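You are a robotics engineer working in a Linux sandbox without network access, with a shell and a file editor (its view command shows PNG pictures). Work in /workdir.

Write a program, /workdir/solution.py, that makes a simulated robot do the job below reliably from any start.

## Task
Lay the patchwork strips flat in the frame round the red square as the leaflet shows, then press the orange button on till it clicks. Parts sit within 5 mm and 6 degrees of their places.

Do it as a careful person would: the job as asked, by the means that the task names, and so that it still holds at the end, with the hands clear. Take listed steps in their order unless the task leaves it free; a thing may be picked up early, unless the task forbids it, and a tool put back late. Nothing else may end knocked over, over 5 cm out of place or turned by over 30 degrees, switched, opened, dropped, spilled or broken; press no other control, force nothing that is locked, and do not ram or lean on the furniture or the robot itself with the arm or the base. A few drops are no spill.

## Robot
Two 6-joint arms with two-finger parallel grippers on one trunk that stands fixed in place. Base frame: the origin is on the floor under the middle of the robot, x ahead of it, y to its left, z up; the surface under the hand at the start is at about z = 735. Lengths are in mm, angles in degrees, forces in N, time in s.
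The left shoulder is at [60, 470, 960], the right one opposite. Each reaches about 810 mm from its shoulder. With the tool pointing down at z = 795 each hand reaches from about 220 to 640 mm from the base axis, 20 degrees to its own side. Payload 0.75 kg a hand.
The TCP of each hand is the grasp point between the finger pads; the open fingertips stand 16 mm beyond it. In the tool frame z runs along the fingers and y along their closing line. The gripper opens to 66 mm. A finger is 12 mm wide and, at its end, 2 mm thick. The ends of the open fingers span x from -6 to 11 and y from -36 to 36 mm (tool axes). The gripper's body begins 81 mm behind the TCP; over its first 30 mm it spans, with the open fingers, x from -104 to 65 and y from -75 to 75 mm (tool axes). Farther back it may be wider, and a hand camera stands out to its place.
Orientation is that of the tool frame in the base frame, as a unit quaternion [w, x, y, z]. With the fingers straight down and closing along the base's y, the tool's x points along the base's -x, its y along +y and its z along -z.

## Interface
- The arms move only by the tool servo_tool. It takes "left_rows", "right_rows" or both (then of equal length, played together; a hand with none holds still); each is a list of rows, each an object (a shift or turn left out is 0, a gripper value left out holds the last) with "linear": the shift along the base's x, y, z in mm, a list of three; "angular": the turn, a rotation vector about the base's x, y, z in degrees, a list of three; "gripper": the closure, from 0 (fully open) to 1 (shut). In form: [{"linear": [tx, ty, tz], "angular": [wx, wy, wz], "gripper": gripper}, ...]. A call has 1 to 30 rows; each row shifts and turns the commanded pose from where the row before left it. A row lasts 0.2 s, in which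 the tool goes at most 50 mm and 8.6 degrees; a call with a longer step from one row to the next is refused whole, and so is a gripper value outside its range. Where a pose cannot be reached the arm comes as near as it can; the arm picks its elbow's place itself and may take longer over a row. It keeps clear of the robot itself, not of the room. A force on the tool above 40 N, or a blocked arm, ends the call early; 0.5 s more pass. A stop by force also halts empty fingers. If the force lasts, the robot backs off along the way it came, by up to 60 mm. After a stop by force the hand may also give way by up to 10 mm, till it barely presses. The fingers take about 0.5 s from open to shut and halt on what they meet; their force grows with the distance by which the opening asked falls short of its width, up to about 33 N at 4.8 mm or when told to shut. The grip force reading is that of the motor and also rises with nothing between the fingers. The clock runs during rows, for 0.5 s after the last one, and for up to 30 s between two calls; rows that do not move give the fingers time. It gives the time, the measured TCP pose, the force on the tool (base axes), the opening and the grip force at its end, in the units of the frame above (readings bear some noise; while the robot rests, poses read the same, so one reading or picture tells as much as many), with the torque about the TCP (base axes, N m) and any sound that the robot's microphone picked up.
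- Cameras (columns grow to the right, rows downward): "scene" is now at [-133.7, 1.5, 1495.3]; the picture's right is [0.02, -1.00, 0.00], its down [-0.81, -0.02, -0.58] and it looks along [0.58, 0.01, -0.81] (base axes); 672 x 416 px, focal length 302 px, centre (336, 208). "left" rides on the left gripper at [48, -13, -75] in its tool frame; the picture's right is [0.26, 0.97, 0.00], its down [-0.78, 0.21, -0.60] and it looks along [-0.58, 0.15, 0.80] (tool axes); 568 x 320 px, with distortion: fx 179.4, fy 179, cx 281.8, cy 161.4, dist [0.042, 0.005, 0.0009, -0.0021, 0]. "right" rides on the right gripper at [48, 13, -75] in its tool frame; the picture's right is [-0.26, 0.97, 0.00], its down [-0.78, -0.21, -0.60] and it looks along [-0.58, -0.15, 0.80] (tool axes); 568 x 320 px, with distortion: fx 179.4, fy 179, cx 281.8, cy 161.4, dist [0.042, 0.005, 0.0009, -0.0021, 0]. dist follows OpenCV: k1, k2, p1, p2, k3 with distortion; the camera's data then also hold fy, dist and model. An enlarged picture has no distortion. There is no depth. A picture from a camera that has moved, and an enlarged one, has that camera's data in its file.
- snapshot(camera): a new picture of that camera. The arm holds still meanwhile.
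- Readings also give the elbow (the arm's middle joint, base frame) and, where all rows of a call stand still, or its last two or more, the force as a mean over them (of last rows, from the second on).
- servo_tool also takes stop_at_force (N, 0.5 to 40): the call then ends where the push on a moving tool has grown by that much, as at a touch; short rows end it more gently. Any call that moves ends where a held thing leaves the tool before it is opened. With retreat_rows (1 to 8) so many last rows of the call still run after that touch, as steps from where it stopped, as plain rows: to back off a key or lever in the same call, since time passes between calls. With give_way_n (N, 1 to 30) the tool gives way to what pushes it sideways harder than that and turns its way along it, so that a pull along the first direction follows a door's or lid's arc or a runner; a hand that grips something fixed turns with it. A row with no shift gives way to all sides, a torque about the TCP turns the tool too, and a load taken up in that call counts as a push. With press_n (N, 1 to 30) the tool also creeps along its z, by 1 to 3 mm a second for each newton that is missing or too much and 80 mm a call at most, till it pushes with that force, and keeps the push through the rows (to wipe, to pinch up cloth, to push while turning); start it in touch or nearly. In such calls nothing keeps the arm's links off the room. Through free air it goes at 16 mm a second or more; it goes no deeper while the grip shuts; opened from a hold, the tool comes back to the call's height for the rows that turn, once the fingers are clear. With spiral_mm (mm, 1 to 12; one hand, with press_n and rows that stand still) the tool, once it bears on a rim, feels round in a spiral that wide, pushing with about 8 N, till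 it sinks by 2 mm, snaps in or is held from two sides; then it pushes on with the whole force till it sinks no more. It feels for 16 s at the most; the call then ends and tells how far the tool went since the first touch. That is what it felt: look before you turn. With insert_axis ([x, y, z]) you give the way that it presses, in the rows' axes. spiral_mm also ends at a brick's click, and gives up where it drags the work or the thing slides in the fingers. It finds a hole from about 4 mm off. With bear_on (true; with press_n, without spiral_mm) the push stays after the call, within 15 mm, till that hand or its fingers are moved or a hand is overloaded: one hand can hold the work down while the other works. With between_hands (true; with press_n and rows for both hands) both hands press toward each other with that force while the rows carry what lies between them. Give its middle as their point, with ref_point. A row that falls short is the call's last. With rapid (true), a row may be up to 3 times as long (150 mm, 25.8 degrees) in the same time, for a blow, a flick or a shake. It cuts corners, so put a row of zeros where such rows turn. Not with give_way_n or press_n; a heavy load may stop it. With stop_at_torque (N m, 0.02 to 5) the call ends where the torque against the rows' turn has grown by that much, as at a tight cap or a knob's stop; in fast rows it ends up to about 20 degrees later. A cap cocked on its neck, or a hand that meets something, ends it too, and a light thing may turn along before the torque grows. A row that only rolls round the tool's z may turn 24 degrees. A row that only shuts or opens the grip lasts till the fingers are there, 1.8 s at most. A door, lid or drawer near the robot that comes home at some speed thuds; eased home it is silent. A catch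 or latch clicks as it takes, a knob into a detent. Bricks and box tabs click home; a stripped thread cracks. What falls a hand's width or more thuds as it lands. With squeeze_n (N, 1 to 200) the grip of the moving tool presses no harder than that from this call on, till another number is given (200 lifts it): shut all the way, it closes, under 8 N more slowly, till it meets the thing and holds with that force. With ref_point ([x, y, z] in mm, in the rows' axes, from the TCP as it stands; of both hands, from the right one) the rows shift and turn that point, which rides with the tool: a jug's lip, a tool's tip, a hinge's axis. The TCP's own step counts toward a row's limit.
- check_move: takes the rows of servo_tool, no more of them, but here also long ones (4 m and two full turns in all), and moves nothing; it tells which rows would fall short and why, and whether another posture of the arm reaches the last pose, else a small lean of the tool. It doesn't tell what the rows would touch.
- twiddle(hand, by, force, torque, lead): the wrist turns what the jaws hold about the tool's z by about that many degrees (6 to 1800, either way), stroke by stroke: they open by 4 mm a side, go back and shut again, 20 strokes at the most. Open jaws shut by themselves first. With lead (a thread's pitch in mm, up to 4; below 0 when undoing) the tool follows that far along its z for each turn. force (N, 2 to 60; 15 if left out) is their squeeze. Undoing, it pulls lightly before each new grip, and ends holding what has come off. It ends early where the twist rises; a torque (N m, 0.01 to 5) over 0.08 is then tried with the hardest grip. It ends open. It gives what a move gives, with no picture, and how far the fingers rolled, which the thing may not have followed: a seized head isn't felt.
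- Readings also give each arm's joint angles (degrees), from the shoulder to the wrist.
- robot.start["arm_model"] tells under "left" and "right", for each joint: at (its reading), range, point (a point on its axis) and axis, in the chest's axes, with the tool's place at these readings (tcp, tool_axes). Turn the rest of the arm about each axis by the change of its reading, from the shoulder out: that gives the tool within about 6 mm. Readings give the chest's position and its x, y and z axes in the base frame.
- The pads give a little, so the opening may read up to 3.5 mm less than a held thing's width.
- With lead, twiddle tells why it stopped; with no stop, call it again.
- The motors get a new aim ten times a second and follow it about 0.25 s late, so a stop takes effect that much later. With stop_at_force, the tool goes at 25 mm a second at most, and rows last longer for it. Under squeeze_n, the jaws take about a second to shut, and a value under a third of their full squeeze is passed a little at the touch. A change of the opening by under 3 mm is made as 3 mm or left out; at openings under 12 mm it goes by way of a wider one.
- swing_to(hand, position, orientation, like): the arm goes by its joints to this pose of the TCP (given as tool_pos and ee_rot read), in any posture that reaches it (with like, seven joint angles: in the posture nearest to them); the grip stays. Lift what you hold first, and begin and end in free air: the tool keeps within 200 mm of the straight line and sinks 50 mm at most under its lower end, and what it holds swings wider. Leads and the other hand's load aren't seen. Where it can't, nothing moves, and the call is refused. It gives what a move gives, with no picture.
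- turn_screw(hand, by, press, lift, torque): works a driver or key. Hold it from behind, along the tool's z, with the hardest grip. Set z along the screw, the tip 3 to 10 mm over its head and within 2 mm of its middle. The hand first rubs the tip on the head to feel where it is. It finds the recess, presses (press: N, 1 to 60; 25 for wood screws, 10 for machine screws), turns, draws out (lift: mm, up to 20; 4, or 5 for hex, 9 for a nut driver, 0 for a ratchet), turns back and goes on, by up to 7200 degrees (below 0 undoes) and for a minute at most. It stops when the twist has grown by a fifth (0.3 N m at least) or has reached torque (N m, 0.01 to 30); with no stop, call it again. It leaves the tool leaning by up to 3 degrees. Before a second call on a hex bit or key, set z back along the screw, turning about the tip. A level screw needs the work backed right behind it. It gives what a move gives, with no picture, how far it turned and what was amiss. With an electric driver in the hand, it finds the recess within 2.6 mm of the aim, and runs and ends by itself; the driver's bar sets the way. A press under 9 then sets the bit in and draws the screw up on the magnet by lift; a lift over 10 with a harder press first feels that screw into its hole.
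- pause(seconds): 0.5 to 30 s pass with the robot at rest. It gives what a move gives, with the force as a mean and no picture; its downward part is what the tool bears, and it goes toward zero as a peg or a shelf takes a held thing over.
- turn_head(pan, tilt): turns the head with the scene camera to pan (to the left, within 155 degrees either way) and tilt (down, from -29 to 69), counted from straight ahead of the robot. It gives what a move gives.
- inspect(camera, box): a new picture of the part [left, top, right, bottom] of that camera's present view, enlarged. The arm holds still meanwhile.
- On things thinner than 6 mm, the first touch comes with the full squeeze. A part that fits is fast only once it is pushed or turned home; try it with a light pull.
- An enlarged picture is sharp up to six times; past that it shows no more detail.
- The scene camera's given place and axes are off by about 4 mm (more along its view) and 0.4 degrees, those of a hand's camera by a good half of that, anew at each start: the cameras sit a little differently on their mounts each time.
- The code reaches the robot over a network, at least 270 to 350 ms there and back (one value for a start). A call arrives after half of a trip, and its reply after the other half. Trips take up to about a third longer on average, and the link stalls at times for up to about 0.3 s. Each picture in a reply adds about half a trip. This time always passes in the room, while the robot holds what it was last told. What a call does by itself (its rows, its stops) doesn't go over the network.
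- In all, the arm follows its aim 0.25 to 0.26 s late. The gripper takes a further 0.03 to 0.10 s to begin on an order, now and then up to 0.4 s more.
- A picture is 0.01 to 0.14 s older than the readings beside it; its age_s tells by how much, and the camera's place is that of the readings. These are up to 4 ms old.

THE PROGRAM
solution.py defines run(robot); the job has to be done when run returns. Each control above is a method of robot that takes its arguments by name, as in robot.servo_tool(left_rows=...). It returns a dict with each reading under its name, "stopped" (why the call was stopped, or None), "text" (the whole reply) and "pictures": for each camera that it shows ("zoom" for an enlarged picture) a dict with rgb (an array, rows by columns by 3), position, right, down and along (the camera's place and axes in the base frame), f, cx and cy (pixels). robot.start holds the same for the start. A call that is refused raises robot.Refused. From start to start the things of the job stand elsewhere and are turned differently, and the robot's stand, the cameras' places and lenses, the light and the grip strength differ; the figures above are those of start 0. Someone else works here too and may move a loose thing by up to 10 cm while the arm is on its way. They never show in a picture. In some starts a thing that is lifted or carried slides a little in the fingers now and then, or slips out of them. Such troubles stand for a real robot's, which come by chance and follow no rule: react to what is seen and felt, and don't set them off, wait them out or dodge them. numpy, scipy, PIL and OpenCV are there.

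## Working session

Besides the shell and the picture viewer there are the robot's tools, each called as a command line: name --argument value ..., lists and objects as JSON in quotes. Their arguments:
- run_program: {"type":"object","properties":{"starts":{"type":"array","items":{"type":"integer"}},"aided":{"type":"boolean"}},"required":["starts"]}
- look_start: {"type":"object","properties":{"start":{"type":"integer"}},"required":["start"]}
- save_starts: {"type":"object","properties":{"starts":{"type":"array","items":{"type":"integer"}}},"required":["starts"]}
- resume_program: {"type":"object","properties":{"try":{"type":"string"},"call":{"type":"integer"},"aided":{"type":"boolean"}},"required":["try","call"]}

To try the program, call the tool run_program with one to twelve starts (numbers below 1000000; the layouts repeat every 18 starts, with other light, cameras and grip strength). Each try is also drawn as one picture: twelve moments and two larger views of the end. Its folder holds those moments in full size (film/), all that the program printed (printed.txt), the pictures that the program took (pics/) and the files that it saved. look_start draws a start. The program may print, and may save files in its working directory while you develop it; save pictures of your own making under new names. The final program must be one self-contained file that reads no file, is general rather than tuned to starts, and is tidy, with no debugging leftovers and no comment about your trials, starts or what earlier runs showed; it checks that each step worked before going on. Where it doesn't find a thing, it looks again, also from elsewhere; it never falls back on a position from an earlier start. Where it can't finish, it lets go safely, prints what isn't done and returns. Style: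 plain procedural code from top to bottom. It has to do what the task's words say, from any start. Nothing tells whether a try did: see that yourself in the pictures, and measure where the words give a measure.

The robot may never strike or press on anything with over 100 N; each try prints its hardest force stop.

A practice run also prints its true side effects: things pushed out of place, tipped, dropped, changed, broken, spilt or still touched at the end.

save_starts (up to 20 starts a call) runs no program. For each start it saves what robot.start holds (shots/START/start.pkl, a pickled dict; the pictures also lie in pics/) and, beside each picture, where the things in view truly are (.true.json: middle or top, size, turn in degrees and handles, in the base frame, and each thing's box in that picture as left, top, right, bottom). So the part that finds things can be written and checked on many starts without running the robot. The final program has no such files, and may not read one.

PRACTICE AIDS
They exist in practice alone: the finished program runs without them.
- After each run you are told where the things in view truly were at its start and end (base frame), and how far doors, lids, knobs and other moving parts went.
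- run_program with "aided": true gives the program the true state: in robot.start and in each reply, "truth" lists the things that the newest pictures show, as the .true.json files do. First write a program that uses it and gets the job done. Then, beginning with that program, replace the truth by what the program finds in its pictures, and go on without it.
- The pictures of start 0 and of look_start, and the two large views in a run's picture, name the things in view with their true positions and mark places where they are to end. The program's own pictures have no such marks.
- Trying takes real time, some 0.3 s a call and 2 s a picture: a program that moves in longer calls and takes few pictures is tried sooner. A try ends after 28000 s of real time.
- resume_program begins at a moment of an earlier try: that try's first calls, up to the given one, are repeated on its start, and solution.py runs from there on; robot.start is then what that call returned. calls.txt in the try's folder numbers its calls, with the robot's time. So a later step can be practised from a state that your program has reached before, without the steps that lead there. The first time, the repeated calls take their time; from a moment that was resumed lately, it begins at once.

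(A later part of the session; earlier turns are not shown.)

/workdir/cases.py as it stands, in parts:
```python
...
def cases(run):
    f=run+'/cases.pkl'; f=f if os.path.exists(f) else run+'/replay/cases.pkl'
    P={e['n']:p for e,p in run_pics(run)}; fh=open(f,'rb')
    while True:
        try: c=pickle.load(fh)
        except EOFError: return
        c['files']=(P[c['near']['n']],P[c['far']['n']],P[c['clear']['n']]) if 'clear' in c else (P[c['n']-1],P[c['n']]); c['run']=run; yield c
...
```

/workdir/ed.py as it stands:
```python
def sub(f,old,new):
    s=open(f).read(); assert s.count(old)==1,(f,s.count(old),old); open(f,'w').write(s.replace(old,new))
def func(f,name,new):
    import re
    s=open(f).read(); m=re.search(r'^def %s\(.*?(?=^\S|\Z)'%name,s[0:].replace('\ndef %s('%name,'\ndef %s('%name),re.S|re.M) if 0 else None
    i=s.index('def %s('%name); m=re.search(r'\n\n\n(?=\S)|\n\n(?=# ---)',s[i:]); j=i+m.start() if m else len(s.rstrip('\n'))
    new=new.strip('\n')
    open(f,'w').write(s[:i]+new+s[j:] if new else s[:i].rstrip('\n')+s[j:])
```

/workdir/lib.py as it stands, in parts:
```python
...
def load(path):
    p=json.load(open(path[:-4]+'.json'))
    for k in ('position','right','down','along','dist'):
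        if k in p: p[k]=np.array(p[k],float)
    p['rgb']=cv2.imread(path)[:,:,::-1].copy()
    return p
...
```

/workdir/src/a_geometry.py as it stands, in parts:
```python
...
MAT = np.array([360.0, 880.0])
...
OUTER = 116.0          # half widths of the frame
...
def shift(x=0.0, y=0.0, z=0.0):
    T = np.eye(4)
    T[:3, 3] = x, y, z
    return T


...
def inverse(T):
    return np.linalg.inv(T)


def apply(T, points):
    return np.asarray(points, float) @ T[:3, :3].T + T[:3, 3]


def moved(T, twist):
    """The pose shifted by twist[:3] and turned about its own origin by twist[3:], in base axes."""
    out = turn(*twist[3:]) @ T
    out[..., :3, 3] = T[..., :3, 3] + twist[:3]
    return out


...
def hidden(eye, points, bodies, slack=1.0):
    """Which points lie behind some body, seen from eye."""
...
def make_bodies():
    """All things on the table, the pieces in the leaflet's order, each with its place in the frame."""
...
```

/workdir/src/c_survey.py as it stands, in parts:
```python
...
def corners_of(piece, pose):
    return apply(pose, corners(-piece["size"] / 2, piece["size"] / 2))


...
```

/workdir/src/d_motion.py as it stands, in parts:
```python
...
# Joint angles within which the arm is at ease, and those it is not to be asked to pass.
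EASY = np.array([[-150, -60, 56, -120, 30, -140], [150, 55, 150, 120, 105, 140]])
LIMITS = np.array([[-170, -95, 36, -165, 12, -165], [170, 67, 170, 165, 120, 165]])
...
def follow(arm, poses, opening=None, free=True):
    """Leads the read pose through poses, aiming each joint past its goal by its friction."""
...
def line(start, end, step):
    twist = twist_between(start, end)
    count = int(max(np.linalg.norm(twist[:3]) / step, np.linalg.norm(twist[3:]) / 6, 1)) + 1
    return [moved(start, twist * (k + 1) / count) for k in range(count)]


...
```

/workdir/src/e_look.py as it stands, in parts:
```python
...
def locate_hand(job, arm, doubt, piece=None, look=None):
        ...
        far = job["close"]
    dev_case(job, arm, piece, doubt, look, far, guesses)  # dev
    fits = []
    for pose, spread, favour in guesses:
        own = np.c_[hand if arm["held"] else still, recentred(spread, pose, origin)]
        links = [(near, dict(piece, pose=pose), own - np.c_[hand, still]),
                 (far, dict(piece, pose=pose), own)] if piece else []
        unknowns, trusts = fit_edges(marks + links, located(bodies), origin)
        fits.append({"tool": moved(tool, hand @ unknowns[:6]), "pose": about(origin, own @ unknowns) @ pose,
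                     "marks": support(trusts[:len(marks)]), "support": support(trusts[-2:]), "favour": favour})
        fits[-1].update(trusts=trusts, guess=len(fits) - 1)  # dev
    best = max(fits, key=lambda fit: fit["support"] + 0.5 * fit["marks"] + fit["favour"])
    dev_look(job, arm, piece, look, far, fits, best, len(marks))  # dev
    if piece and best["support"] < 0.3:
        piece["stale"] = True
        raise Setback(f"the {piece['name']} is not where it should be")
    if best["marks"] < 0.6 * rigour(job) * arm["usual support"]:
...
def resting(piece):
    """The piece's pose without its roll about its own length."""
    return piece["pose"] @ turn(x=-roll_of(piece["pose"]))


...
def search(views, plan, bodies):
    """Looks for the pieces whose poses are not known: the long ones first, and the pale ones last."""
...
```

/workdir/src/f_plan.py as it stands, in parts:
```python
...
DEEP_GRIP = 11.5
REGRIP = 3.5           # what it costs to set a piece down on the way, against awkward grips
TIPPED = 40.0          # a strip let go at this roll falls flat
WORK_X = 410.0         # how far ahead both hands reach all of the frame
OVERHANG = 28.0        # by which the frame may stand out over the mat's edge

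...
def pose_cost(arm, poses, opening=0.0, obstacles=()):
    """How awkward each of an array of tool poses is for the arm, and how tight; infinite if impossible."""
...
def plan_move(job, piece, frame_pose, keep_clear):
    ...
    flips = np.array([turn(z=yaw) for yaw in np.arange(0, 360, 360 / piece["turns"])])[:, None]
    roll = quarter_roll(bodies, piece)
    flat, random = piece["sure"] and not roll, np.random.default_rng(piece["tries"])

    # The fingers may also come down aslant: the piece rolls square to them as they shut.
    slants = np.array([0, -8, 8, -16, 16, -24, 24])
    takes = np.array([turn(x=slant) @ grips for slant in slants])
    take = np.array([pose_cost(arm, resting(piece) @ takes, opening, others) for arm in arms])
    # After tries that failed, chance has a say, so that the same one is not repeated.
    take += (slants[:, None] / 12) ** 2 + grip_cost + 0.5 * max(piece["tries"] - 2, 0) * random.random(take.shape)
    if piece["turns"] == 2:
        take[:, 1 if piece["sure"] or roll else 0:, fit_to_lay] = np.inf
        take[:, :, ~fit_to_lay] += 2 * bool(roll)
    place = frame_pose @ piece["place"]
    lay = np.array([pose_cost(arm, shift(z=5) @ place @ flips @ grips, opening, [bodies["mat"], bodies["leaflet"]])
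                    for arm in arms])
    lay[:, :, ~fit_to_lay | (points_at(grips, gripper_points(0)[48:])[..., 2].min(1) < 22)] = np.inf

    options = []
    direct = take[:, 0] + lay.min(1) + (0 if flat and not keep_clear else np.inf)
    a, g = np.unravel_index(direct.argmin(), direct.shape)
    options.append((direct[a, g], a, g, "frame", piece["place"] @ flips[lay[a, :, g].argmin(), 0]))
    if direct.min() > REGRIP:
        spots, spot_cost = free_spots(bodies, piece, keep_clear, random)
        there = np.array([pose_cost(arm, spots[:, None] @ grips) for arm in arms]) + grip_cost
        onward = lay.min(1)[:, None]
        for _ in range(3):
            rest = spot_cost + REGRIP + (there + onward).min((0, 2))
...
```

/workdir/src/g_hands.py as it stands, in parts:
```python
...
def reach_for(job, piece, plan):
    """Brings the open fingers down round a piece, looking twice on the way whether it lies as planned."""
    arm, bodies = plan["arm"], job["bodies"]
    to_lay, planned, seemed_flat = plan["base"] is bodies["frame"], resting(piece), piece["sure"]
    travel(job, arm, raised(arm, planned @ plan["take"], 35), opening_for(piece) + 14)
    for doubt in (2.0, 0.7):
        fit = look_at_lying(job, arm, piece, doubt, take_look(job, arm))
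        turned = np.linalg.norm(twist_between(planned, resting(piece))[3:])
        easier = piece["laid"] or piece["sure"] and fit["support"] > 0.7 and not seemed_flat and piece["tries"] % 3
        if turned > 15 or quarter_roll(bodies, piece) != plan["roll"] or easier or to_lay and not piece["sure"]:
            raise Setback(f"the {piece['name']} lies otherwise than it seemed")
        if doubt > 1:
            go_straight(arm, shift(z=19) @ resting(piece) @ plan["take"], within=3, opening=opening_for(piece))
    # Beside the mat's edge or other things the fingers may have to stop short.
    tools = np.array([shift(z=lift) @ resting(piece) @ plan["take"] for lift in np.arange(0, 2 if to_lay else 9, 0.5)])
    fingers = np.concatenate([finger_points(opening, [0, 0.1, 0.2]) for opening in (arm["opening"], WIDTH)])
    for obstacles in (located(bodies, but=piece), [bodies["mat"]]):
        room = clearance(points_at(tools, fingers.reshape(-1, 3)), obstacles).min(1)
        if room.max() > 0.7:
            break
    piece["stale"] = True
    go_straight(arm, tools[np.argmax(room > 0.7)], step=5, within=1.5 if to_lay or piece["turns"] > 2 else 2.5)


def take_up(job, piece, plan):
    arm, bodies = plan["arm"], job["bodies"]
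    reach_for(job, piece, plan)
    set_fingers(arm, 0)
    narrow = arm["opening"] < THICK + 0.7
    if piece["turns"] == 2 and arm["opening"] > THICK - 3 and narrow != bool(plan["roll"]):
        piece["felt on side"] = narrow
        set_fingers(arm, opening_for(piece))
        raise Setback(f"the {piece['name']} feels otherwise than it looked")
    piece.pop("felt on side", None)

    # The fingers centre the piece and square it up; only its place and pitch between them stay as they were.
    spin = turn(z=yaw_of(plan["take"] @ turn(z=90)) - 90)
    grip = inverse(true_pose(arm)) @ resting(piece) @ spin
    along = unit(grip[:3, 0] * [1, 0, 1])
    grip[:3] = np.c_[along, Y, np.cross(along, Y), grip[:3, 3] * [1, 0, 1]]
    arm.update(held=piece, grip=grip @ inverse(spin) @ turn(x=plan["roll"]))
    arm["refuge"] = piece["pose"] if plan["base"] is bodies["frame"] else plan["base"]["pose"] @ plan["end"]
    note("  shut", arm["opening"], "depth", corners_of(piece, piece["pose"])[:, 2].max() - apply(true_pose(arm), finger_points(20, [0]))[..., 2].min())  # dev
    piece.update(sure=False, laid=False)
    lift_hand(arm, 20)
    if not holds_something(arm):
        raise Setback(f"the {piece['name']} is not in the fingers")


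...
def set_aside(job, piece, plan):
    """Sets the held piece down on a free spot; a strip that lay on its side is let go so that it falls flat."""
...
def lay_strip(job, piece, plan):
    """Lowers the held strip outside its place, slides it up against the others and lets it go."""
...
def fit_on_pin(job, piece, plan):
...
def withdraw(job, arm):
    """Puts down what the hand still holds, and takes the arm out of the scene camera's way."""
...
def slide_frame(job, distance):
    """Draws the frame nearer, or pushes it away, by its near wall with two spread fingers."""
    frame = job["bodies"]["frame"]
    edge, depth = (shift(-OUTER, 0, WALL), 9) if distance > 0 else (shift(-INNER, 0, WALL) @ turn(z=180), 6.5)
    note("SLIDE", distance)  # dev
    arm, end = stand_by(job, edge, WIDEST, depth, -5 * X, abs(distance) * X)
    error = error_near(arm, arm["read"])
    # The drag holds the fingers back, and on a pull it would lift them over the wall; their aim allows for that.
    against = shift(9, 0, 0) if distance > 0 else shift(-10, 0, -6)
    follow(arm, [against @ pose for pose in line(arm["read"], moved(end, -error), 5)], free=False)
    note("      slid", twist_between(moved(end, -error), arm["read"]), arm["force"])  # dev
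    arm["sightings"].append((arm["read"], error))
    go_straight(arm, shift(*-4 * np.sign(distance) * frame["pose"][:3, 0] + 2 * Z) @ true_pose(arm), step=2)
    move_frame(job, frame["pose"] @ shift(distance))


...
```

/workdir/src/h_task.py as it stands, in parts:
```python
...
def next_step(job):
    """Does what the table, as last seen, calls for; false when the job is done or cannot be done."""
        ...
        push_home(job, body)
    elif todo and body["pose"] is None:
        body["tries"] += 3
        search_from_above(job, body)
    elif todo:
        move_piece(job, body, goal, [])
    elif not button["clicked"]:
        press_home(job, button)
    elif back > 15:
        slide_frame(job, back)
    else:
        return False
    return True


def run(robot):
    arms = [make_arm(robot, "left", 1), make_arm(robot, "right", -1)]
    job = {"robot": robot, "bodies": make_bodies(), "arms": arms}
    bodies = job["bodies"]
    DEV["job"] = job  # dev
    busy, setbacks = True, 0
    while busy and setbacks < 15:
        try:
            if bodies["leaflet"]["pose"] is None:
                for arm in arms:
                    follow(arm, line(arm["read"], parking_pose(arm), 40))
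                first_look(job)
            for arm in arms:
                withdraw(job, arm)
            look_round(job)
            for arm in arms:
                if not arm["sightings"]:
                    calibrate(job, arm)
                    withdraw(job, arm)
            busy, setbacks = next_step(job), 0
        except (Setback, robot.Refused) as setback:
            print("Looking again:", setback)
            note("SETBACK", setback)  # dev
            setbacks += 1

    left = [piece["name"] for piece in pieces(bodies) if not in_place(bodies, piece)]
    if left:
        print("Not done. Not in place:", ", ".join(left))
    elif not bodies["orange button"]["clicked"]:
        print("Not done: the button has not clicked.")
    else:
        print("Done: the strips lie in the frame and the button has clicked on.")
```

```bash
cd /workdir && cat src/a_geometry.py; cat build.py; cat t31.py; cat ed.py; cat show.sh rng.sh
```

```text
import cv2
import numpy as np
from scipy import ndimage
from scipy.optimize import linprog
from scipy.spatial import ConvexHull
from scipy.spatial.transform import Rotation

# ---------------------------------------------------------------- the kit

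TABLE_Z = 735.0
MAT_Z = 741.0
MAT = np.array([360.0, 880.0])
FLOOR = 7.0            # heights in the frame, from its underside
WALL = 16.0
PIN_TOP = 29.0
OUTER = 116.0          # half widths of the frame
INNER = 100.5
WIDTH = 20.0           # section of a strip
THICK = 16.0
TIP = 16.0             # from the tool point to the ends of the fingers

# The gripper's rail, bracket, motor and camera, as corners in the tool's axes.
GRIPPER_BOXES = [([-22, -75, -112], [22, 75, -81]), ([-104, -24, -135], [-22, 24, -78]),
                 ([-28, -25, -225], [28, 25, -112]), ([22, -30, -112], [66, 30, -68])]

RINGS = [
    [("yellow", 40), ("pink", 60), ("teal", 60), ("blue", 80)],
    [("cream", 80), ("yellow", 100), ("green", 100), ("purple", 120)],
    [("pink", 120), ("white", 140), ("blue", 140), ("teal", 160)],
    [("yellow", 160), ("cream", 180), ("purple", 180), ("green", 200)],
]

# Log ratios of red and of blue to green, against the grey of the mat.
TINTS = {"red": (0.94, -0.06), "orange": (0.65, -0.7), "yellow": (0.14, -0.52), "pink": (0.27, 0.05),
         "teal": (-0.49, 0.02), "blue": (-0.15, 0.39), "cream": (0.1, -0.18), "green": (-0.3, -0.37),
         "purple": (0.28, 0.39), "white": (0.0, 0.0), "brown": (0.3, -0.23), "grey": (0.0, 0.0)}


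class Setback(Exception):
    """A step did not go as planned; the arms withdraw and the table is looked over again."""


# ---------------------------------------------------------------- geometry

X, Y, Z = np.eye(3)


def unit(v):
    return v / (np.linalg.norm(v, axis=-1, keepdims=True) + 1e-12)


def bell(value, width):
    return np.exp(-0.5 * (value / width) ** 2)


def ramp(value, low, high):
    return np.clip((value - low) / (high - low), 0, 1)


def shift(x=0.0, y=0.0, z=0.0):
    T = np.eye(4)
    T[:3, 3] = x, y, z
    return T


def turn(x=0.0, y=0.0, z=0.0):
    """The pose turned by a rotation vector in degrees."""
    T = np.eye(4)
    T[:3, :3] = cv2.Rodrigues(np.radians([x, y, z]))[0]
    return T


def inverse(T):
    return np.linalg.inv(T)


def apply(T, points):
    return np.asarray(points, float) @ T[:3, :3].T + T[:3, 3]


def moved(T, twist):
    """The pose shifted by twist[:3] and turned about its own origin by twist[3:], in base axes."""
    out = turn(*twist[3:]) @ T
    out[..., :3, 3] = T[..., :3, 3] + twist[:3]
    return out


def twist_between(A, B):
    spin = Rotation.from_matrix(B[:3, :3] @ A[:3, :3].T).as_rotvec(degrees=True)
    return np.r_[B[:3, 3] - A[:3, 3], spin]


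def yaw_of(T):
    return np.degrees(np.arctan2(T[1, 0], T[0, 0]))


def corners(low, high):
    return np.array([[x, y, z] for x in (low[0], high[0]) for y in (low[1], high[1])
                     for z in (low[2], high[2])], float)


def convex(points, radius=0.0, shortest=7.0, piece=14.0):
    """A convex solid rounded by radius: its faces, and its edges cut into short pieces."""
    points = np.asarray(points, float)
    hull = ConvexHull(points)
    edges = []
    for i, neighbours in enumerate(hull.neighbors):
        for k, j in enumerate(neighbours):
            first, second = hull.equations[i, :3], hull.equations[j, :3]
            a, b = points[np.delete(hull.simplices[i], k)]
            length = np.linalg.norm(b - a)
            if j > i and first @ second < 0.9999 and length >= shortest:
                count = int(np.ceil(length / piece))
                step = (b - a) / count
                edges += [[a + step * (m + 0.5), step / 2, first, second] for m in range(count)]
    planes = np.unique(hull.equations.round(6), axis=0) - [0, 0, 0, radius]
    return {"points": points, "planes": planes, "radius": radius,
            "edges": np.array(edges).reshape(-1, 4, 3)}


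def block(size, radius=0.0, centre=(0, 0, 0), **cut):
    half = np.array(size) / 2 - radius
    return convex(corners(-half, half) + centre, radius, **cut)


def frame_solids():
    profile = [(OUTER, 0), (OUTER, WALL - 3), (OUTER - 3, WALL), (INNER + 1.5, WALL),
               (INNER, WALL - 1.5), (INNER, FLOOR)]
    wall = [[r, side * r, z] for r, z in profile for side in (-1, 1)]
    solids = [convex(apply(turn(z=90 * k), wall), shortest=50) for k in range(4)]
    return solids + [block([6, 6, PIN_TOP - FLOOR + 2], 2.95, [0, 0, (PIN_TOP + FLOOR - 2) / 2])]


def button_solids():
    angles = np.radians(np.arange(0, 360, 22.5))
    rings = [(9.55, -4.0), (9.55, 1.3), (4.5, 4.0)]
    return [convex([[r * np.cos(a), r * np.sin(a), z] for r, z in rings for a in angles], 3.0, shortest=1.5)]


def finger_points(opening, shares):
    """Corners of cuts through both fingers, at shares of the way from their ends to where they bend."""
    end = corners([-2.1, 0, TIP], [7.75, 2.1, TIP])[::2]
    bend = corners([-15, 3.5, -20], [14, 20.5, -20])[::2]
    finger = np.concatenate([end + share * (bend - end) for share in shares]) + [0, opening / 2, 0]
    return np.array([finger, finger * [1, -1, 1]])


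def fingertip_solids(opening):
    blades = [convex(points, piece=4) for points in finger_points(opening, [0, 1])]
    return [dict(blade, edges=blade["edges"][blade["edges"][:, 0, 2] > -5]) for blade in blades]


def finger_solids(opening, margin):
    knuckle = np.r_[corners([-23, 5, -50], [24, 25, -42]), corners([-18, 6, -81], [16, 25, -80])]
    knuckles = [np.r_[bend, (knuckle + [0, opening / 2, 0]) * [1, side, 1]]
                for bend, side in zip(finger_points(opening, [1]), (1, -1))]
    return [convex(points, margin) for points in [*finger_points(opening, [0, 1]), *knuckles]]


def gripper_points(opening):
    """Points of the fingers and the gripper's body that would touch something first."""
    boxes = [corners(*box) for box in GRIPPER_BOXES]
    middles = [(box[1::2] + box[[3, 7, 1, 5]]) / 2 for box in boxes]
    return np.concatenate([*finger_points(opening, [0, 0.14, 0.28, 0.45, 0.7, 1]), *boxes, *middles])


def hidden(eye, points, bodies, slack=1.0):
    """Which points lie behind some body, seen from eye."""
    out = np.zeros(len(points), bool)
    reach = 1 - slack / np.linalg.norm(points - eye, axis=1)
    for body in bodies:
        local = inverse(body["pose"])
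        start, rays = apply(local, eye), (points - eye) @ local[:3, :3].T
        for solid in body["solids"]:
            normals = solid["planes"][:, :3]
            rate = rays @ normals.T
            cross = -(normals @ start + solid["planes"][:, 3]) / np.where(abs(rate) < 1e-9, 1e-9, rate)
            enter = np.where(rate < 0, cross, 0).max(1)
            leave = np.where(rate >= 0, cross, 9).min(1)
            out |= (enter < leave) & (enter < reach)
    return out


def make_bodies():
    """All things on the table, the pieces in the leaflet's order, each with its place in the frame."""
    def body(name, colour, solids, **more):
        return name, dict(name=name, colour=colour, solids=solids, pose=None, sure=False, laid=False,
                          tries=0, rests=[], **more)

    level = FLOOR + THICK / 2
    board = apply(turn(y=30), corners([-3, -212, 0], [20, 212, 300]))
    bodies = [body("mat", "grey", [block([*MAT, 6], 0, [0, 0, -3], piece=30)]),
              body("leaflet", "grey", [convex(board)]),
              body("frame", "brown", frame_solids()),
              body("red square", "red", [block([39.6, 39.6, THICK], 1.5, piece=8)], cloth=True,
                   size=np.array([40, 40, THICK]), turns=4, place=shift(z=level), ring=0)]
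    for ring, strips in enumerate(RINGS, 1):
        for side, (colour, length) in enumerate(strips):
            # A strip's x runs along it and its y points away from the red square.
            place = turn(z=-90 * (side + 1)) @ shift(-10 if side in (1, 2) else 0, 10 + WIDTH * ring, level)
            solid = block([length - 0.4, WIDTH - 0.4, THICK], 1.5, piece=9)
            bodies.append(body(f"{colour} {length} mm strip", colour, [solid], cloth=True,
                               size=np.array([length, WIDTH, THICK]), turns=2, place=place, ring=ring))
    bodies.append(body("orange button", "orange", button_solids(), size=np.array([25.0, 25.0, 14.0]),
                       clicked=False, turns=12, place=shift(z=FLOOR + THICK + 7), ring=5))
    return {name: dict(body, number=number) for number, (name, body) in enumerate(bodies)}


def pieces(bodies):
    return [body for body in bodies.values() if "size" in body]


def located(bodies, but=None):
    return [body for body in bodies.values() if body["pose"] is not None and body is not but]


def clearance(points, bodies):
    """For each point, about how far it is from the nearest of the bodies."""
    least = np.full(np.shape(points)[:-1], 999.0)
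    for body in bodies:
        local = apply(inverse(body["pose"]), points)
        for solid in body["solids"]:
            least = np.minimum(least, (local @ solid["planes"][:, :3].T + solid["planes"][:, 3]).max(-1))
    return least


def beyond(body, half, points):
    """How far points lie outside a rectangle round the body's middle, seen from above."""
    return (abs(apply(inverse(body["pose"]), points)[..., :2]) - half).max(-1)

import sys,glob,re
files=sorted(glob.glob('src/[a-z]_*.py'))
s='\n'.join(open(f).read() for f in files)
if 'final' in sys.argv: s=''.join(l for l in s.splitlines(True) if not l.rstrip().endswith('# dev'))
else:
    for a in sys.argv[1:]: s+='\n'+open(a).read()
    s+=open('devhead.py').read()+open('devtail.py').read()
open('solution.py','w').write(s); compile(s,'solution.py','exec'); print(len(s.splitlines()),'lines')
from dev import *
OUT=[]
def note(*a): OUT.append(a)
import dev; dev.note=note
dx,dy=map(float,sys.argv[1].split(','))
for s in map(int,sys.argv[2:]):
    W=pickle.load(open(f'shots/{s}/W.pkl','rb'))[0]; B=make_bodies()
    for b,w in zip(B.values(),W.values()): assert b['colour']==w['colour']; b.update(pose=w['pose'],sure=w['sure'])
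    arms=[dict(name=n,side=k,shoulder=np.array([60.,470*k,960]),sightings=[(None,np.zeros(6))]) for n,k in(('left',1),('right',-1))]
    job=dict(bodies=B,arms=arms); x0=B['frame']['pose'][0,3]; goal=frame_goal(B)@shift(dx,dy); space=lane(B['frame']['pose'],goal); msg=[]; t0=time.time()
    def move(p,keep):
        p['tries']+=1; plan=plan_move(job,p,goal,keep); c=OUT[-1][5]
        p['pose']=(goal if plan['base'] is B['frame'] else B['mat']['pose'])@plan['end']; p['sure']=True; p['rests'].append(p['pose'][:3,3]); p['laid']=plan['base'] is B['frame']
        if plan['roll']: p['pose']=flat_pose(B,p,p['pose'])
        return '%s%s%.1f'%(plan['arm']['name'][0],'' if p['laid'] else '^' if p['pose'][2,3]>765 else '_',c)
    for p in pieces(B):
        if p['pose'] is not None and clearance(corners_of(p,p['pose']),[space]).min()<6:
            try: msg.append('clr '+p['name'][:3]+move(p,[space]))
            except Setback as e: msg.append('clr FAIL')
    B['frame']['pose']=goal
    for p in pieces(B):
        m=[]
        while not p['laid'] and p['tries']<6 and p['pose'] is not None:
            try: m.append(move(p,[]))
            except Setback as e: m.append('FAIL'); break
        if not p['laid']: m.append('!!'); p.update(pose=place_of(B,p),laid=True,sure=True)
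        if len(m)>1 or OUT[-1][5]>2: msg.append('%s%d:'%(p['colour'][:2],p['size'][0])+','.join(m))
    print(s,'x %.0f->%.0f y %.0f'%(x0,*goal[:2,3]),'%.0fs'%(time.time()-t0),*msg,flush=True)
def sub(f,old,new):
    s=open(f).read(); assert s.count(old)==1,(f,s.count(old),old); open(f,'w').write(s.replace(old,new))
def func(f,name,new):
    import re
    s=open(f).read(); m=re.search(r'^def %s\(.*?(?=^\S|\Z)'%name,s[0:].replace('\ndef %s('%name,'\ndef %s('%name),re.S|re.M) if 0 else None
    i=s.index('def %s('%name); m=re.search(r'\n\n\n(?=\S)|\n\n(?=# ---)',s[i:]); j=i+m.start() if m else len(s.rstrip('\n'))
    new=new.strip('\n')
    open(f,'w').write(s[:i]+new+s[j:] if new else s[:i].rstrip('\n')+s[j:])
#!/bin/bash
# key lines of a run
grep -E "${2:-PLAN|SETBACK|AFTER|PUSH|PRESS|SHORT|SLIDE|weak|STOPPED}" $1/notes.txt | cut -c1-${3:-190}
#!/bin/bash
awk -v a=$2 -v b=$3 '$1>=a && $1<=b' $1/notes.txt | grep -v "ROUND\| frame \[" | tr -s ' ' | cut -c1-${4:-170}
```

```bash
cd /workdir && ls runs | tail -14; cat devhead.py | head -120; cat cases.py
```

```text
024_start8
024_start9
025_start10
025_start12
025_start13
025_start14
025_start16
025_start17
025_start2
025_start4
025_start5
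025_start7
025_start8
025_start9


# ---- dev helpers
def dev_truth(body):
    for t in BOT.truth or []:
        w=t['name'].split()[0]
        if (body['name']=='frame' and w=='patchwork') or ('size' in body and w==body['colour'] and (w in('red','orange') or abs(max(t['size'])-body['size'][0])<3)): return t
DEV={'off':np.zeros(3)}
def dev_err(body,pose):
    t=dev_truth(body)
    if t is None: return ''
    per=360/body.get('turns',4)
    return 'ERR %s yaw %.1f tilt %.0f/%s'%(pose[:3,3]-t['centre']-DEV['off'],(yaw_of(pose)-t['yaw']+per/2)%per-per/2,np.degrees(np.arccos(min(1,pose[2,2]))),t['tilt'])
def dev_draw(view,bodies,k=1.5):
    im=cv2.resize((255*(view['rgb']/255)**.7).astype(np.uint8),None,fx=k,fy=k,interpolation=cv2.INTER_CUBIC)
    eye=view['pose'][:3,3]
    for b in bodies:
        if b['name']=='leaflet': continue
        m,h,n,_=outline(eye,b)
        ok=~hidden(eye,m,[o for o in bodies if o is not b]+[c for c in view['covers'] if c['name']!=b['name']],2.5)
        A=(project(view,m-h*.4)+.5)*k-.5; B=(project(view,m+h*.4)+.5)*k-.5
        for a,c in zip(A[ok],B[ok]):
            if abs(a).max()<4000 and abs(c).max()<4000: cv2.line(im,tuple((a*16).astype(int)),tuple((c*16).astype(int)),(255,0,255) if b.get('mark') else (0,255,255),1,cv2.LINE_AA,4)
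    return im[:,:,::-1]
def dev_look(job,arm,piece,look,far,fits,best,n):
    near=look['near']; tool=look['fingers']['pose']
    T=best['trusts']; f=lambda l:'%.2f/%d'%(support(l),sum(map(len,l)))
    note('    look',twist_between(tool,best['tool']),'marks',f(T[:n-1]),'fing',f(T[n-1:n]),*(['piece',f(T[-2:-1]),f(T[-1:]),'g',best['guess'],[round(float(x['support']),2) for x in fits],twist_between(piece['pose'] if not arm['held'] else best['tool']@arm['grip'],best['pose']),dev_err(piece,best['pose'])] if piece else []))
    ch=best['tool']@inverse(tool); B=located(job['bodies'],but=piece)+([dict(piece,pose=best['pose'],mark=1)] if piece else [])+[dict(look['fingers'],pose=best['tool'])]
    cv=lambda v:[dict(c,pose=ch@c['pose']) for c in v['covers']]
    cv2.imwrite('look%04d.jpg'%BOT.n,np.hstack([dev_draw(dict(near,pose=ch@near['pose'],covers=cv(near)),B,1.3),dev_draw(dict(far,covers=cv(far)),B,1)[:416]]) if far['rgb'].shape[0]>=416 else np.hstack([dev_draw(dict(near,pose=ch@near['pose'],covers=cv(near)),B,1.3)[:far['rgb'].shape[0]],dev_draw(dict(far,covers=cv(far)),B,1)]))
def dev_round(job,close):
    B=job['bodies']; t=dev_truth(B['frame']); out=[]
    if t: DEV['off']=np.r_[B['frame']['pose'][:2,3]-t['centre'][:2],0]
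    for p in pieces(B):
        if near_place(B,p):
            d=(inverse(B['frame']['pose'])@p['pose'])[:3,3]-p['place'][:3,3]; per=360/p['turns']
            y=(yaw_of(p['pose'])-yaw_of(place_of(B,p))+per/2)%per-per/2; q=dev_truth(p)
            out.append('%s%d(%.1f %.1f %.1fd%s)'%(p['colour'][:2],p['size'][0],d[0],d[1],y,'' if p['sure'] else ' UP'))
            if q and t:
                e=apply(turn(z=-yaw_of(B['frame']['pose'])),np.array(q['centre'])-[*t['centre'][:2],MAT_Z])-p['place'][:3,3]
                if np.abs(e-d).max()>1.4: out[-1]+='!%s'%e
    note('ROUND frame',B['frame']['pose'][:2,3],yaw_of(B['frame']['pose']),' '.join(out))
    cv2.imwrite('round%04d.jpg'%BOT.n,dev_draw(close,located(B)))

def dev_step(job,arm,piece,label):
    B=job['bodies']; P=place_of(B,piece); keep=BOT.truth; BOT.truth=BOT.last.get('truth'); q,t=dev_truth(piece),dev_truth(B['frame']); BOT.truth=keep
    out=[]
    if arm['held']: out+=['think',(inverse(P)@true_pose(arm)@arm['grip'])[:3,3]]
    if q and t:
        per=360/piece['turns']; F=shift(*t['centre'][:2],MAT_Z)@turn(z=yaw_of(B['frame']['pose']))
        out+=['true',apply(inverse(F@piece['place']),q['centre']),'yaw %.1f tilt %s'%((q['yaw']-yaw_of(P)+per/2)%per-per/2,q['tilt'])]
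    note('   >',label,*out,'F',arm['force'])
def dev_case(job,arm,piece,doubt,look,clear,guesses):
    near,far=look['near'],look['far']
    q=dev_truth(piece) if piece else None
    c=dict(n=BOT.n,doubt=doubt,piece=piece and piece['name'],poses={k:(b['pose'],b['sure']) for k,b in job['bodies'].items()},tool=look['fingers']['pose'],clear={k:v for k,v in clear.items() if k!='rgb'},opening=arm['opening'],held=bool(arm['held']),
      near={k:v for k,v in near.items() if k!='rgb'},far={k:v for k,v in far.items() if k!='rgb'},guesses=guesses if piece else None,truth=q,off=DEV['off'],grip=arm.get('grip'))
    _pickle.dump(c,open('cases.pkl','ab'))
from dev import *
import os
def cases(run):
    f=run+'/cases.pkl'; f=f if os.path.exists(f) else run+'/replay/cases.pkl'
    P={e['n']:p for e,p in run_pics(run)}; fh=open(f,'rb')
    while True:
        try: c=pickle.load(fh)
        except EOFError: return
        c['files']=(P[c['near']['n']],P[c['far']['n']],P[c['clear']['n']]) if 'clear' in c else (P[c['n']-1],P[c['n']]); c['run']=run; yield c
def setup(c,B):
    for k,(p,s) in c['poses'].items(): B[k].update(pose=p,sure=s)
    return [dict(c[k],rgb=load(f)['rgb'].astype(np.float32)) for k,f in zip(('near','far'),c['files'])]
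def fit_case(c,B,guesses=None):
    near,far=setup(c,B); piece=B[c['piece']]; tool=c['tool']; origin=tool[:3,3]
    hand, still = c['doubt'] * np.diag([2, 2, 2, 0.7, 0.7, 0.7]), np.zeros((6, 6))
    marks = [(near, body, np.c_[-hand, still]) for body in located(B, but=piece) if body["sure"]]
    marks.append((dict(far, covers=far["covers"][::2]), fingertips(c, tool), np.c_[hand, still]))
    fits=[]
    if 'clear' in c: far=dict(c['clear'],rgb=load(c['files'][2])['rgb'].astype(np.float32))
    for pose,spread,favour in guesses or c['guesses']:
        own = np.c_[hand if c["held"] else still, recentred(spread, pose, origin)]
        links = [(near, dict(piece, pose=pose), own - np.c_[hand, still]),(far, dict(piece, pose=pose), own)]
        u,t = fit_edges(marks + links, located(B), origin)
        fits.append(dict(tool=moved(tool, hand @ u[:6]),pose=about(origin, own @ u) @ pose,marks=support(t[:len(marks)]),support=support(t[-2:]),favour=favour,nfar=len(t[-1])))
    return fits
```

```bash
cd /workdir && cat > t42.py <<'E'
from cases import *
import glob,re
# held looks: hidden share vs slide choice
rows=[]
for run in sorted(glob.glob('runs/025_*')):
    N={}
    for l in open(run+'/notes.txt'):
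        if ' look ' in l and 'piece' in l: N[int(l.split()[0])]=l
    fh=open(run+'/cases.pkl','rb'); B=make_bodies()
    while True:
        try: c=pickle.load(fh)
        except EOFError: break
        if not c['held']: continue
        p=B[c['piece']]; pose=c['guesses'][0][0]
        spine=apply(pose,np.linspace([-0.45,0,0.5],[0.45,0,0.5],10)*p['size'])
        h=hidden(c['far']['pose'][:3,3],spine,c['far']['covers']).mean()
        l=N.get(c['n'])
        if not l: continue
        m=re.search(r'piece (\S+) (\S+) g (\d) \[(.*?)\] (.*)',l)
        s=[float(x) for x in m[4].split(',')]
        rows.append((run[-7:],c['n'],c['piece'][:10],h,m[1],m[2],int(m[3]),s[1]-s[0],' '.join(m[5].split())))
print(len(rows))
for r in rows:
    if r[6]: print(*r[:7],'%.2f'%r[7],r[8])
print(np.histogram([r[3] for r in rows],np.arange(0,1.2,.2)))
E
python3 t42.py
```

```text
601
start10 257 blue 80 mm 0.2 0.82/18 0.71/32 1 0.45 [-0.5 -0.9 -5.1 9.4 -0.4 -0.7] ERR [-0.7 0.9 -0.2] yaw 0.5 tilt 7/7
start12 300 blue 80 mm 1.0 0.92/15 0.00/0 1 0.17 [ 1.7 0.1 -0.5 0.1 1.1 0.1] ERR [-0.5 -0.7 -1.5] yaw -0.1 tilt 6/8
start13 330 yellow 100 1.0 0.88/14 0.00/0 1 0.16 [ 0.2 0.1 2.3 0. -1.8 0.1] ERR [-0. -0.4 0.4] yaw -0.1 tilt 2/3
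start13 396 purple 120 1.0 0.92/21 0.00/0 1 0.16 [-1.4 -0. -2.6 -0. -1. -0. ] ERR [-3.7 -0.7 -3.3] yaw -0.2 tilt 4/4
start13 455 white 140  1.0 0.94/21 0.52/10 1 0.15 [-0.6 0.1 -1.8 -0.1 -1.4 -0.4] ERR [-1. 0.1 1.2] yaw 0.3 tilt 1/3
start14 186 red square 1.0 0.98/13 0.85/14 1 0.41 [-0.2 -0.7 -4.7 0. -0.1 0.1] ERR [ 0.1 -0.2 -1.1] yaw -0.7 tilt 1/1
start14 574 yellow 100 1.0 0.83/16 0.00/0 1 0.15 [-1.8 0.8 -2.1 0.2 4.3 0.9] ERR [ 0.3 -0.2 -0.5] yaw 0.3 tilt 7/11
start16 238 teal 60 mm 0.7 0.85/11 0.76/14 1 0.16 [ 0. -1.4 1.8 0.9 -0.2 -0.4] ERR [-0.3 -0.4 -1.5] yaw 0.4 tilt 3/2
_start2 205 red square 0.4 0.88/16 0.88/10 1 0.29 [ 0.8 -0.6 2.6 1.5 1.4 0.1] ERR [ 1.1 -0.7 -0.6] yaw -0.3 tilt 2/1
_start5 487 green 100  0.5 0.54/26 0.54/27 1 0.22 [ 0.9 0.1 4.8 -0.9 0.7 0.1] ERR [-3.4 -0.9 -2.1] yaw -0.8 tilt 1/22
_start7 45 red square 1.0 0.91/13 0.87/15 1 0.32 [-0.2 0.1 -3.8 -0.4 0. 0.2] ERR [ 1.5 -1.5 0.1] yaw 0.5 tilt 2/3
_start7 128 orange but 0.2 0.65/10 0.85/4 1 0.24 [ 3.4 0.3 1.6 -0.1 0.4 0. ]
_start7 434 yellow 100 1.0 0.60/15 0.00/0 1 0.15 [ 2.5 0.5 -3.9 0.1 5.9 0.4] ERR [ 1.4 0.6 -4.8] yaw 2.0 tilt 9/5
_start7 934 orange but 1.0 0.88/12 0.00/0 1 0.19 [-0.1 -0.1 1.8 -0.5 0. 0. ]
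_start8 607 purple 120 1.0 0.96/17 0.00/0 1 0.15 [-2.4 0. -1.2 0. 0.3 0.2] ERR [-3. -1.6 -1.9] yaw 0.3 tilt 4/4
_start9 265 blue 80 mm 1.0 0.90/16 0.00/0 1 0.22 [ 0.6 0.5 -2.5 0.1 1.9 0.1] ERR [-1.1 1. -3.5] yaw 0.8 tilt 4/12
_start9 291 blue 80 mm 1.0 0.89/14 0.00/0 1 0.19 [ 0.7 -0. -1.4 0. -0.2 -0.1] ERR [-1.4 0.2 -0.3] yaw 0.7 tilt 1/1
_start9 506 yellow 100 1.0 0.76/15 0.00/0 1 0.15 [ 2.1 0.1 -0.3 -0. 0.4 0.1] ERR [ 1.7 0.1 -1. ] yaw 0.0 tilt 1/1
(array([  6,  44, 231,  41, 279]), array([0. , 0.2, 0.4, 0.6, 0.8, 1. ]))
```

```bash
cd /workdir && cat > e1.py <<'E'
from ed import *
H,F,G,D,E='src/h_task.py','src/f_plan.py','src/g_hands.py','src/d_motion.py','src/e_look.py'
sub(H,'''"arms": arms}
''','''"arms": arms, "setbacks": 0}
''')
sub(H,'''    busy, setbacks = True, 0
    while busy and setbacks < 15:''','''    busy = True
    while busy and job["setbacks"] < 15:''')
sub(H,'''            busy, setbacks = next_step(job), 0
''','''            busy, job["setbacks"] = next_step(job), 0
''')
sub(H,'''            setbacks += 1

''','''            job["setbacks"] += 1

    for arm in arms:
        try:
            withdraw(job, arm)
        except (Setback, robot.Refused) as setback:
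            print(f"The {arm['name']} arm could not withdraw:", setback)

''')
sub(H,'''    elif back > 15:''','''    elif back > 15 and overhang(bodies) < OVERHANG + 7 and not frame.get("stuck"):''')
sub(F,'OVERHANG = 28.0        # by which the frame may stand out over the mat\'s edge','OVERHANG = 16.0        # by which the frame may stand out over the mat\'s edge, its feet still on the mat')
func(F,'frame_goal','''
def overhang(bodies):
    return OUTER - MAT[0] / 2 - (inverse(bodies["mat"]["pose"]) @ bodies["frame"]["pose"])[0, 3]


def frame_goal(bodies):
    """Where the frame is to be drawn to for the work, as near as the mat allows."""
    frame = bodies["frame"]["pose"]
    return frame @ shift(-np.clip(frame[0, 3] - WORK_X, 0, max(OVERHANG - overhang(bodies), 0)))
''')
sub(G,'''    follow(arm, [against @ pose for pose in line(arm["read"], moved(end, -error), 5)], free=False)
''','''    frame["stuck"] = True
    follow(arm, [against @ pose for pose in line(arm["read"], moved(end, -error), 5)], free=False)
    frame["stuck"] = False
''')
sub(D,'EASY = np.array([[-150, -60, 56, -120, 30, -140], [150, 55, 150, 120, 105, 140]])','EASY = np.array([[-150, -60, 66, -120, 30, -140], [150, 50, 150, 120, 105, 140]])')
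sub(F,'REGRIP = 3.5 ','REGRIP = 3.0 ')
sub(F,'''    lay[:, :, ~fit_to_lay |''','''    lay += np.array([1.5 * piece["hands"].count(arm["name"]) for arm in arms])[:, None, None]
    lay[:, :, ~fit_to_lay |''')
sub('src/a_geometry.py','tries=0, rests=[], **more)','tries=0, rests=[], hands=[], **more)')
sub(F,'''    # After tries that failed, chance''','''    blocked = take - np.array([pose_cost(arm, resting(piece) @ takes).clip(0, 99) for arm in arms]) > 4
    # After tries that failed, chance''')
sub(F,'''    direct = take[:, 0] + lay.min(1) + (0 if flat and not keep_clear else np.inf)''','''    direct = take[:, 0] + lay.min(1) + 20 * blocked[:, 0] + (0 if flat and not keep_clear else np.inf)''')
sub(G,'''    take_up(job, piece, plan)
    if plan["base"] is job["bodies"]["mat"]:
        set_aside(job, piece, plan)
    elif piece["turns"] == 2:
        lay_strip(job, piece, plan)
    else:
        fit_on_pin(job, piece, plan)
''','''    take_up(job, piece, plan)
    if plan["base"] is job["bodies"]["mat"]:
        set_aside(job, piece, plan)
    else:
        piece["hands"].append(plan["arm"]["name"])
        (lay_strip if piece["turns"] == 2 else fit_on_pin)(job, piece, plan)
''')
sub(G,'''    # Beside the mat's edge or other things the fingers may have to stop short.
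    tools = np.array([shift(z=lift) @ resting(piece) @ plan["take"] for lift in np.arange(0, 2 if to_lay else 9, 0.5)])
''','''    # Beside the mat's edge or other things the fingers may have to come down off centre, or stop short.
    take = resting(piece) @ plan["take"]
    play = arm["opening"] / 2 - abs(corners_of(piece, inverse(take) @ piece["pose"])[:, 1]).max() - 3
    tools = np.array([shift(z=lift) @ take @ shift(y=share * play) for lift in np.arange(0, 2 if to_lay else 9, 0.5)
                      for share in (0, -0.5, 0.5, -1, 1)])
''')
sub(E,'''        fits.append({"tool": moved''','''        if arm["held"] and not len(trusts[-1]):
            # One picture alone is weak evidence of a slide.
            favour *= 1.8
        fits.append({"tool": moved''')
E
python3 e1.py; grep -n "def corners_of" -A4 src/*.py; python3 build.py; python3 t31.py 0,0 9 11 10 15
```

```text
src/c_survey.py:173:def corners_of(piece, pose):
src/c_survey.py-174-    return apply(pose, corners(-piece["size"] / 2, piece["size"] / 2))
src/c_survey.py-175-
src/c_survey.py-176-
src/c_survey.py-177-def lies_level(bodies, piece, pose):
1969 lines
9 x 562->447 y -13 33s clr redr_3.6 clr yell_3.6 clr pinl_5.3 bl80:l_8.2,l0.2 ye100:l4.9 gr100:r_3.4,r-0.0 pu120:r2.1 bl140:l_4.5,l0.0 cr180:l^4.8,r0.0
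11 x 566->451 y -112 29s clr redr_3.6 clr orar_3.9 ye40:l_5.2,r1.4 te60:l2.7 bl80:l^9.5,r-0.0 ye100:r5.0 bl140:l5.1 te160:l2.7 cr180:l_5.4,r1.7 pu180:r_4.2,r-0.0
10 x 510->410 y -47 38s clr redr_3.4 clr orar_5.6 bl80:l_4.3,l0.2 ye100:l^4.8,r-0.0 gr100:r_3.2,r-0.0 bl140:l_3.9,l0.1 cr180:l^4.7,r0.0 gr200:l_2.9,l-0.0
15 x 513->410 y -13 35s clr redr_3.3 clr yell_3.4 clr pinl_3.7 clr orar_3.4 ye100:l_5.1,l2.0 cr180:l^4.7,r0.0 pu180:r_3.3,r-0.0
```

```bash
cd /workdir && cat > e1.py <<'E'
from ed import *
G='src/g_hands.py'
sub(G,'''    tools = np.array([shift(z=lift) @ take @ shift(y=share * play) for lift in np.arange(0, 2 if to_lay else 9, 0.5)
                      for share in (0, -0.5, 0.5, -1, 1)])
''','''    tools = np.array([shift(*share * play * take[:2, 1], lift) @ take
                      for lift in np.arange(0, 2 if to_lay else 9, 0.5) for share in (0, -0.5, 0.5, -1, 1)])
''')
E
python3 e1.py; python3 build.py; cat t5.py; timeout 560 python3 t5.py 2>&1 | tail -40
```

```text
1969 lines
from dev import *
ims=[]; WW={}
for s in map(int,sys.argv[1:]) if sys.argv[1:] else range(18):
    fs=sorted(glob.glob(f'runs/00{4 if s<9 else 7}_start{s}/pics/*zoom.png')); fs=fs[1:] if s<9 else fs[:3]
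    V=[as_view(load(fs[k])) for k in (0,2,1)]; TB={b['name']:b for b in truth_bodies(shot_truth(s))}
    t0=time.time(); B=make_bodies()
    plan=plan_view(V); g=np.median(plan['tints'][plan['seen']],0)[:2]
    for v in V: v['grey']=g
    C,sup=find_mat(V,plan,B); e0=V[0]['pose']
    for v in V: v['pose']=C@v['pose']
    g=mat_grey(V[0],B)
    for v in V: v['grey']=g
    plan=plan_view(V)
    B['frame']['pose']=find_frame(V,plan,B); B['frame']['sure']=True; B['leaflet']['pose']=find_leaflet(plan,B)
    A=TB['frame']['pose']@inverse(B['frame']['pose']); A=shift(*(TB['frame']['pose']-B['frame']['pose'])[:3,3])
    msg=[]
    for p in sorted(pieces(B),key=lambda p:(p['colour'] in('white','cream'),-p['size'][0])):
        f=find_piece(V,plan,B,p,located(B)); n=f"{p['colour']} {int(p['size'][0])}"
        if not f: msg.append(n+' MISSING'); continue
        p.update(pose=f['pose'],sure=f['sure']); tilt=np.degrees(np.arccos(min(1,f['pose'][2,2])))
        d=(A@f['pose']-TB[n]['pose'])[:3,3] if n in TB else np.zeros(3); tt=TB[n]['tilt'] if n in TB else 0
        if np.linalg.norm(d)>7 or abs(tilt-tt)>12 or (f['sure'] and tt>2) or f['merit']<.8 or (len(f['all'])>1 and f['all'][-1]-f['all'][-2]<.2): msg.append(f"{n} d{d.round()} tilt {tilt:.0f}/{tt} {f['sure']} sup {f['support']:.2f} sc {f['score']:.2f} {np.array(f['all'])}")
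    print(s,'%.2f'%sup,twist_between(e0,V[0]['pose']).round(1),(inverse(B['frame']['pose'])@B['mat']['pose'])[:2,3],'%.0fs'%(time.time()-t0)); [print('     ',m) for m in msg]
    ims.append(draw(V[2],located(B),1)[:340]); WW[s]=(B,V[0]['pose'],g)
mont(ims[-9:],3,'pics/m.png')
for s in WW: pickle.dump(WW[s],open(f'shots/{s}/W.pkl','wb'))
Traceback (most recent call last):
  File "/workdir/t5.py", line 9, in <module>
    C,sup=find_mat(V,plan,B); e0=V[0]['pose']
          ~~~~~~~~^^^^^^^^^^
  File "/workdir/src/c_survey.py", line 92, in find_mat
    note("mats", [(round(float(f[0] / f[3]), 2), round(float(f[3]), 2)) for f in fits])  # dev
    ^^^^
NameError: name 'note' is not defined. Did you mean: 'None'?
```

```bash
cd /workdir && sed -i '1a import dev; dev.note=lambda *a: None' t5.py && timeout 570 python3 t5.py 2>&1 | cut -c1-150 | tail -50
```

```text
/workdir/src/c_survey.py:92: RuntimeWarning: invalid value encountered in scalar divide
  note("mats", [(round(float(f[0] / f[3]), 2), round(float(f[3]), 2)) for f in fits])  # dev
0 0.65 [-2.6 -0.3 -2.2  0.  -0.2 -0. ] [-35.62  -0.13] 27s
1 0.80 [-2.6 -0.4 -1.4  0.  -0.2 -0. ] [-35.4   -0.46] 26s
      white 140 d[-1. -0.  0.] tilt 0/0 True sup 0.94 sc 0.78 [0.92 1.09 1.28]
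2 0.76 [-3.6 -1.7 -2.1  0.2 -0.4 -0.1] [-35.38  -1.41] 24s
      cream 180 d[-1. -0.  0.] tilt 0/0 True sup 0.95 sc 0.76 [0.89 1.12 1.3 ]
3 0.77 [-2.9 -2.2  1.9  0.3 -0.2 -0.1] [-35.42  -1.29] 21s
      cream 180 d[-1.  1.  0.] tilt 0/0 True sup 0.91 sc 0.56 [0.85 1.   1.15]
4 0.80 [-4.2  0.6  3.2  0.1 -0.4 -0. ] [-35.68  -0.72] 20s
5 0.88 [ 0.9  0.4 -4.  -0.2  0.   0. ] [-36.09   0.22] 16s
      orange 25 MISSING
6 0.73 [-1.8  0.5 -1.2 -0.2 -0.  -0.1] [-35.28   0.32] 16s
7 0.85 [-2.1 -1.  -0.3  0.2 -0.2  0. ] [-35.43  -0.8 ] 16s
      blue 140 d[-7.  0.  2.] tilt 11/90 False sup 0.77 sc 0.96 [1.21]
      orange 25 d[0. 0. 0.] tilt 30/0 False sup 0.87 sc 0.79 [1.17]
8 0.70 [-1.  -0.7 -3.   0.  -0.1  0. ] [-35.45  -0.65] 19s
9 0.83 [-1.1 -1.4  3.3  0.2  0.1 -0.1] [-35.43  -0.99] 20s
      blue 140 d[-7.  1. -2.] tilt 2/5 False sup 0.73 sc 0.98 [1.16]
10 0.75 [-2.  -0.7 -1.5  0.  -0.2 -0.1] [-35.31  -0.61] 19s
      green 100 d[ 1. -1.  1.] tilt 10/90 False sup 0.62 sc 0.95 [1.03]
      orange 25 d[0. 0. 0.] tilt 43/0 False sup 0.90 sc 0.82 [1.24]
11 0.66 [-2.9  1.4 -0.3 -0.1 -0.2  0.1] [-34.91   1.4 ] 20s
      cream 180 d[  62. -897.   10.] tilt 1/0 False sup 0.58 sc 0.42 [0.6  0.64 0.71]
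      cream 80 d[-106.  855.   -2.] tilt 3/0 False sup 0.61 sc 0.51 [0.3  0.61 0.7 ]
12 0.85 [-2.   0.4  0.7 -0.  -0.2  0. ] [-35.25  -0.33] 25s
13 0.75 [-2.4 -0.5 -0.6  0.  -0.1 -0.1] [-34.15  -0.36] 25s
14 0.76 [-3.7 -1.8  2.8  0.2 -0.4 -0.1] [-35.58  -0.37] 24s
15 0.72 [-1.1 -1.1 -3.5  0.  -0.1 -0. ] [-35.53  -0.87] 25s
      orange 25 d[0. 0. 0.] tilt 22/0 False sup 0.85 sc 0.79 [1.16]
      cream 180 d[1. 0. 0.] tilt 0/0 True sup 0.92 sc 0.66 [0.9  1.05 1.21]
16 0.80 [-1.3 -0.2 -5.3 -0.  -0.2 -0. ] [-35.42  -0.63] 20s
      green 200 d[0. 0. 0.] tilt 0/0 True sup 0.65 sc 0.95 [0.98 1.08]
      cream 180 d[-1.  0.  0.] tilt 0/0 True sup 0.91 sc 0.69 [0.79 1.03 1.21]
17 0.84 [-1.4 -0.3  0.3  0.1 -0.1  0. ] [-35.47  -0.92] 18s
      pink 60 d[-1.  0.  1.] tilt 7/90 False sup 0.70 sc 0.96 [1.09]
      cream 180 d[-0.  0.  0.] tilt 0/0 True sup 0.90 sc 0.80 [0.9  1.09 1.26]
```

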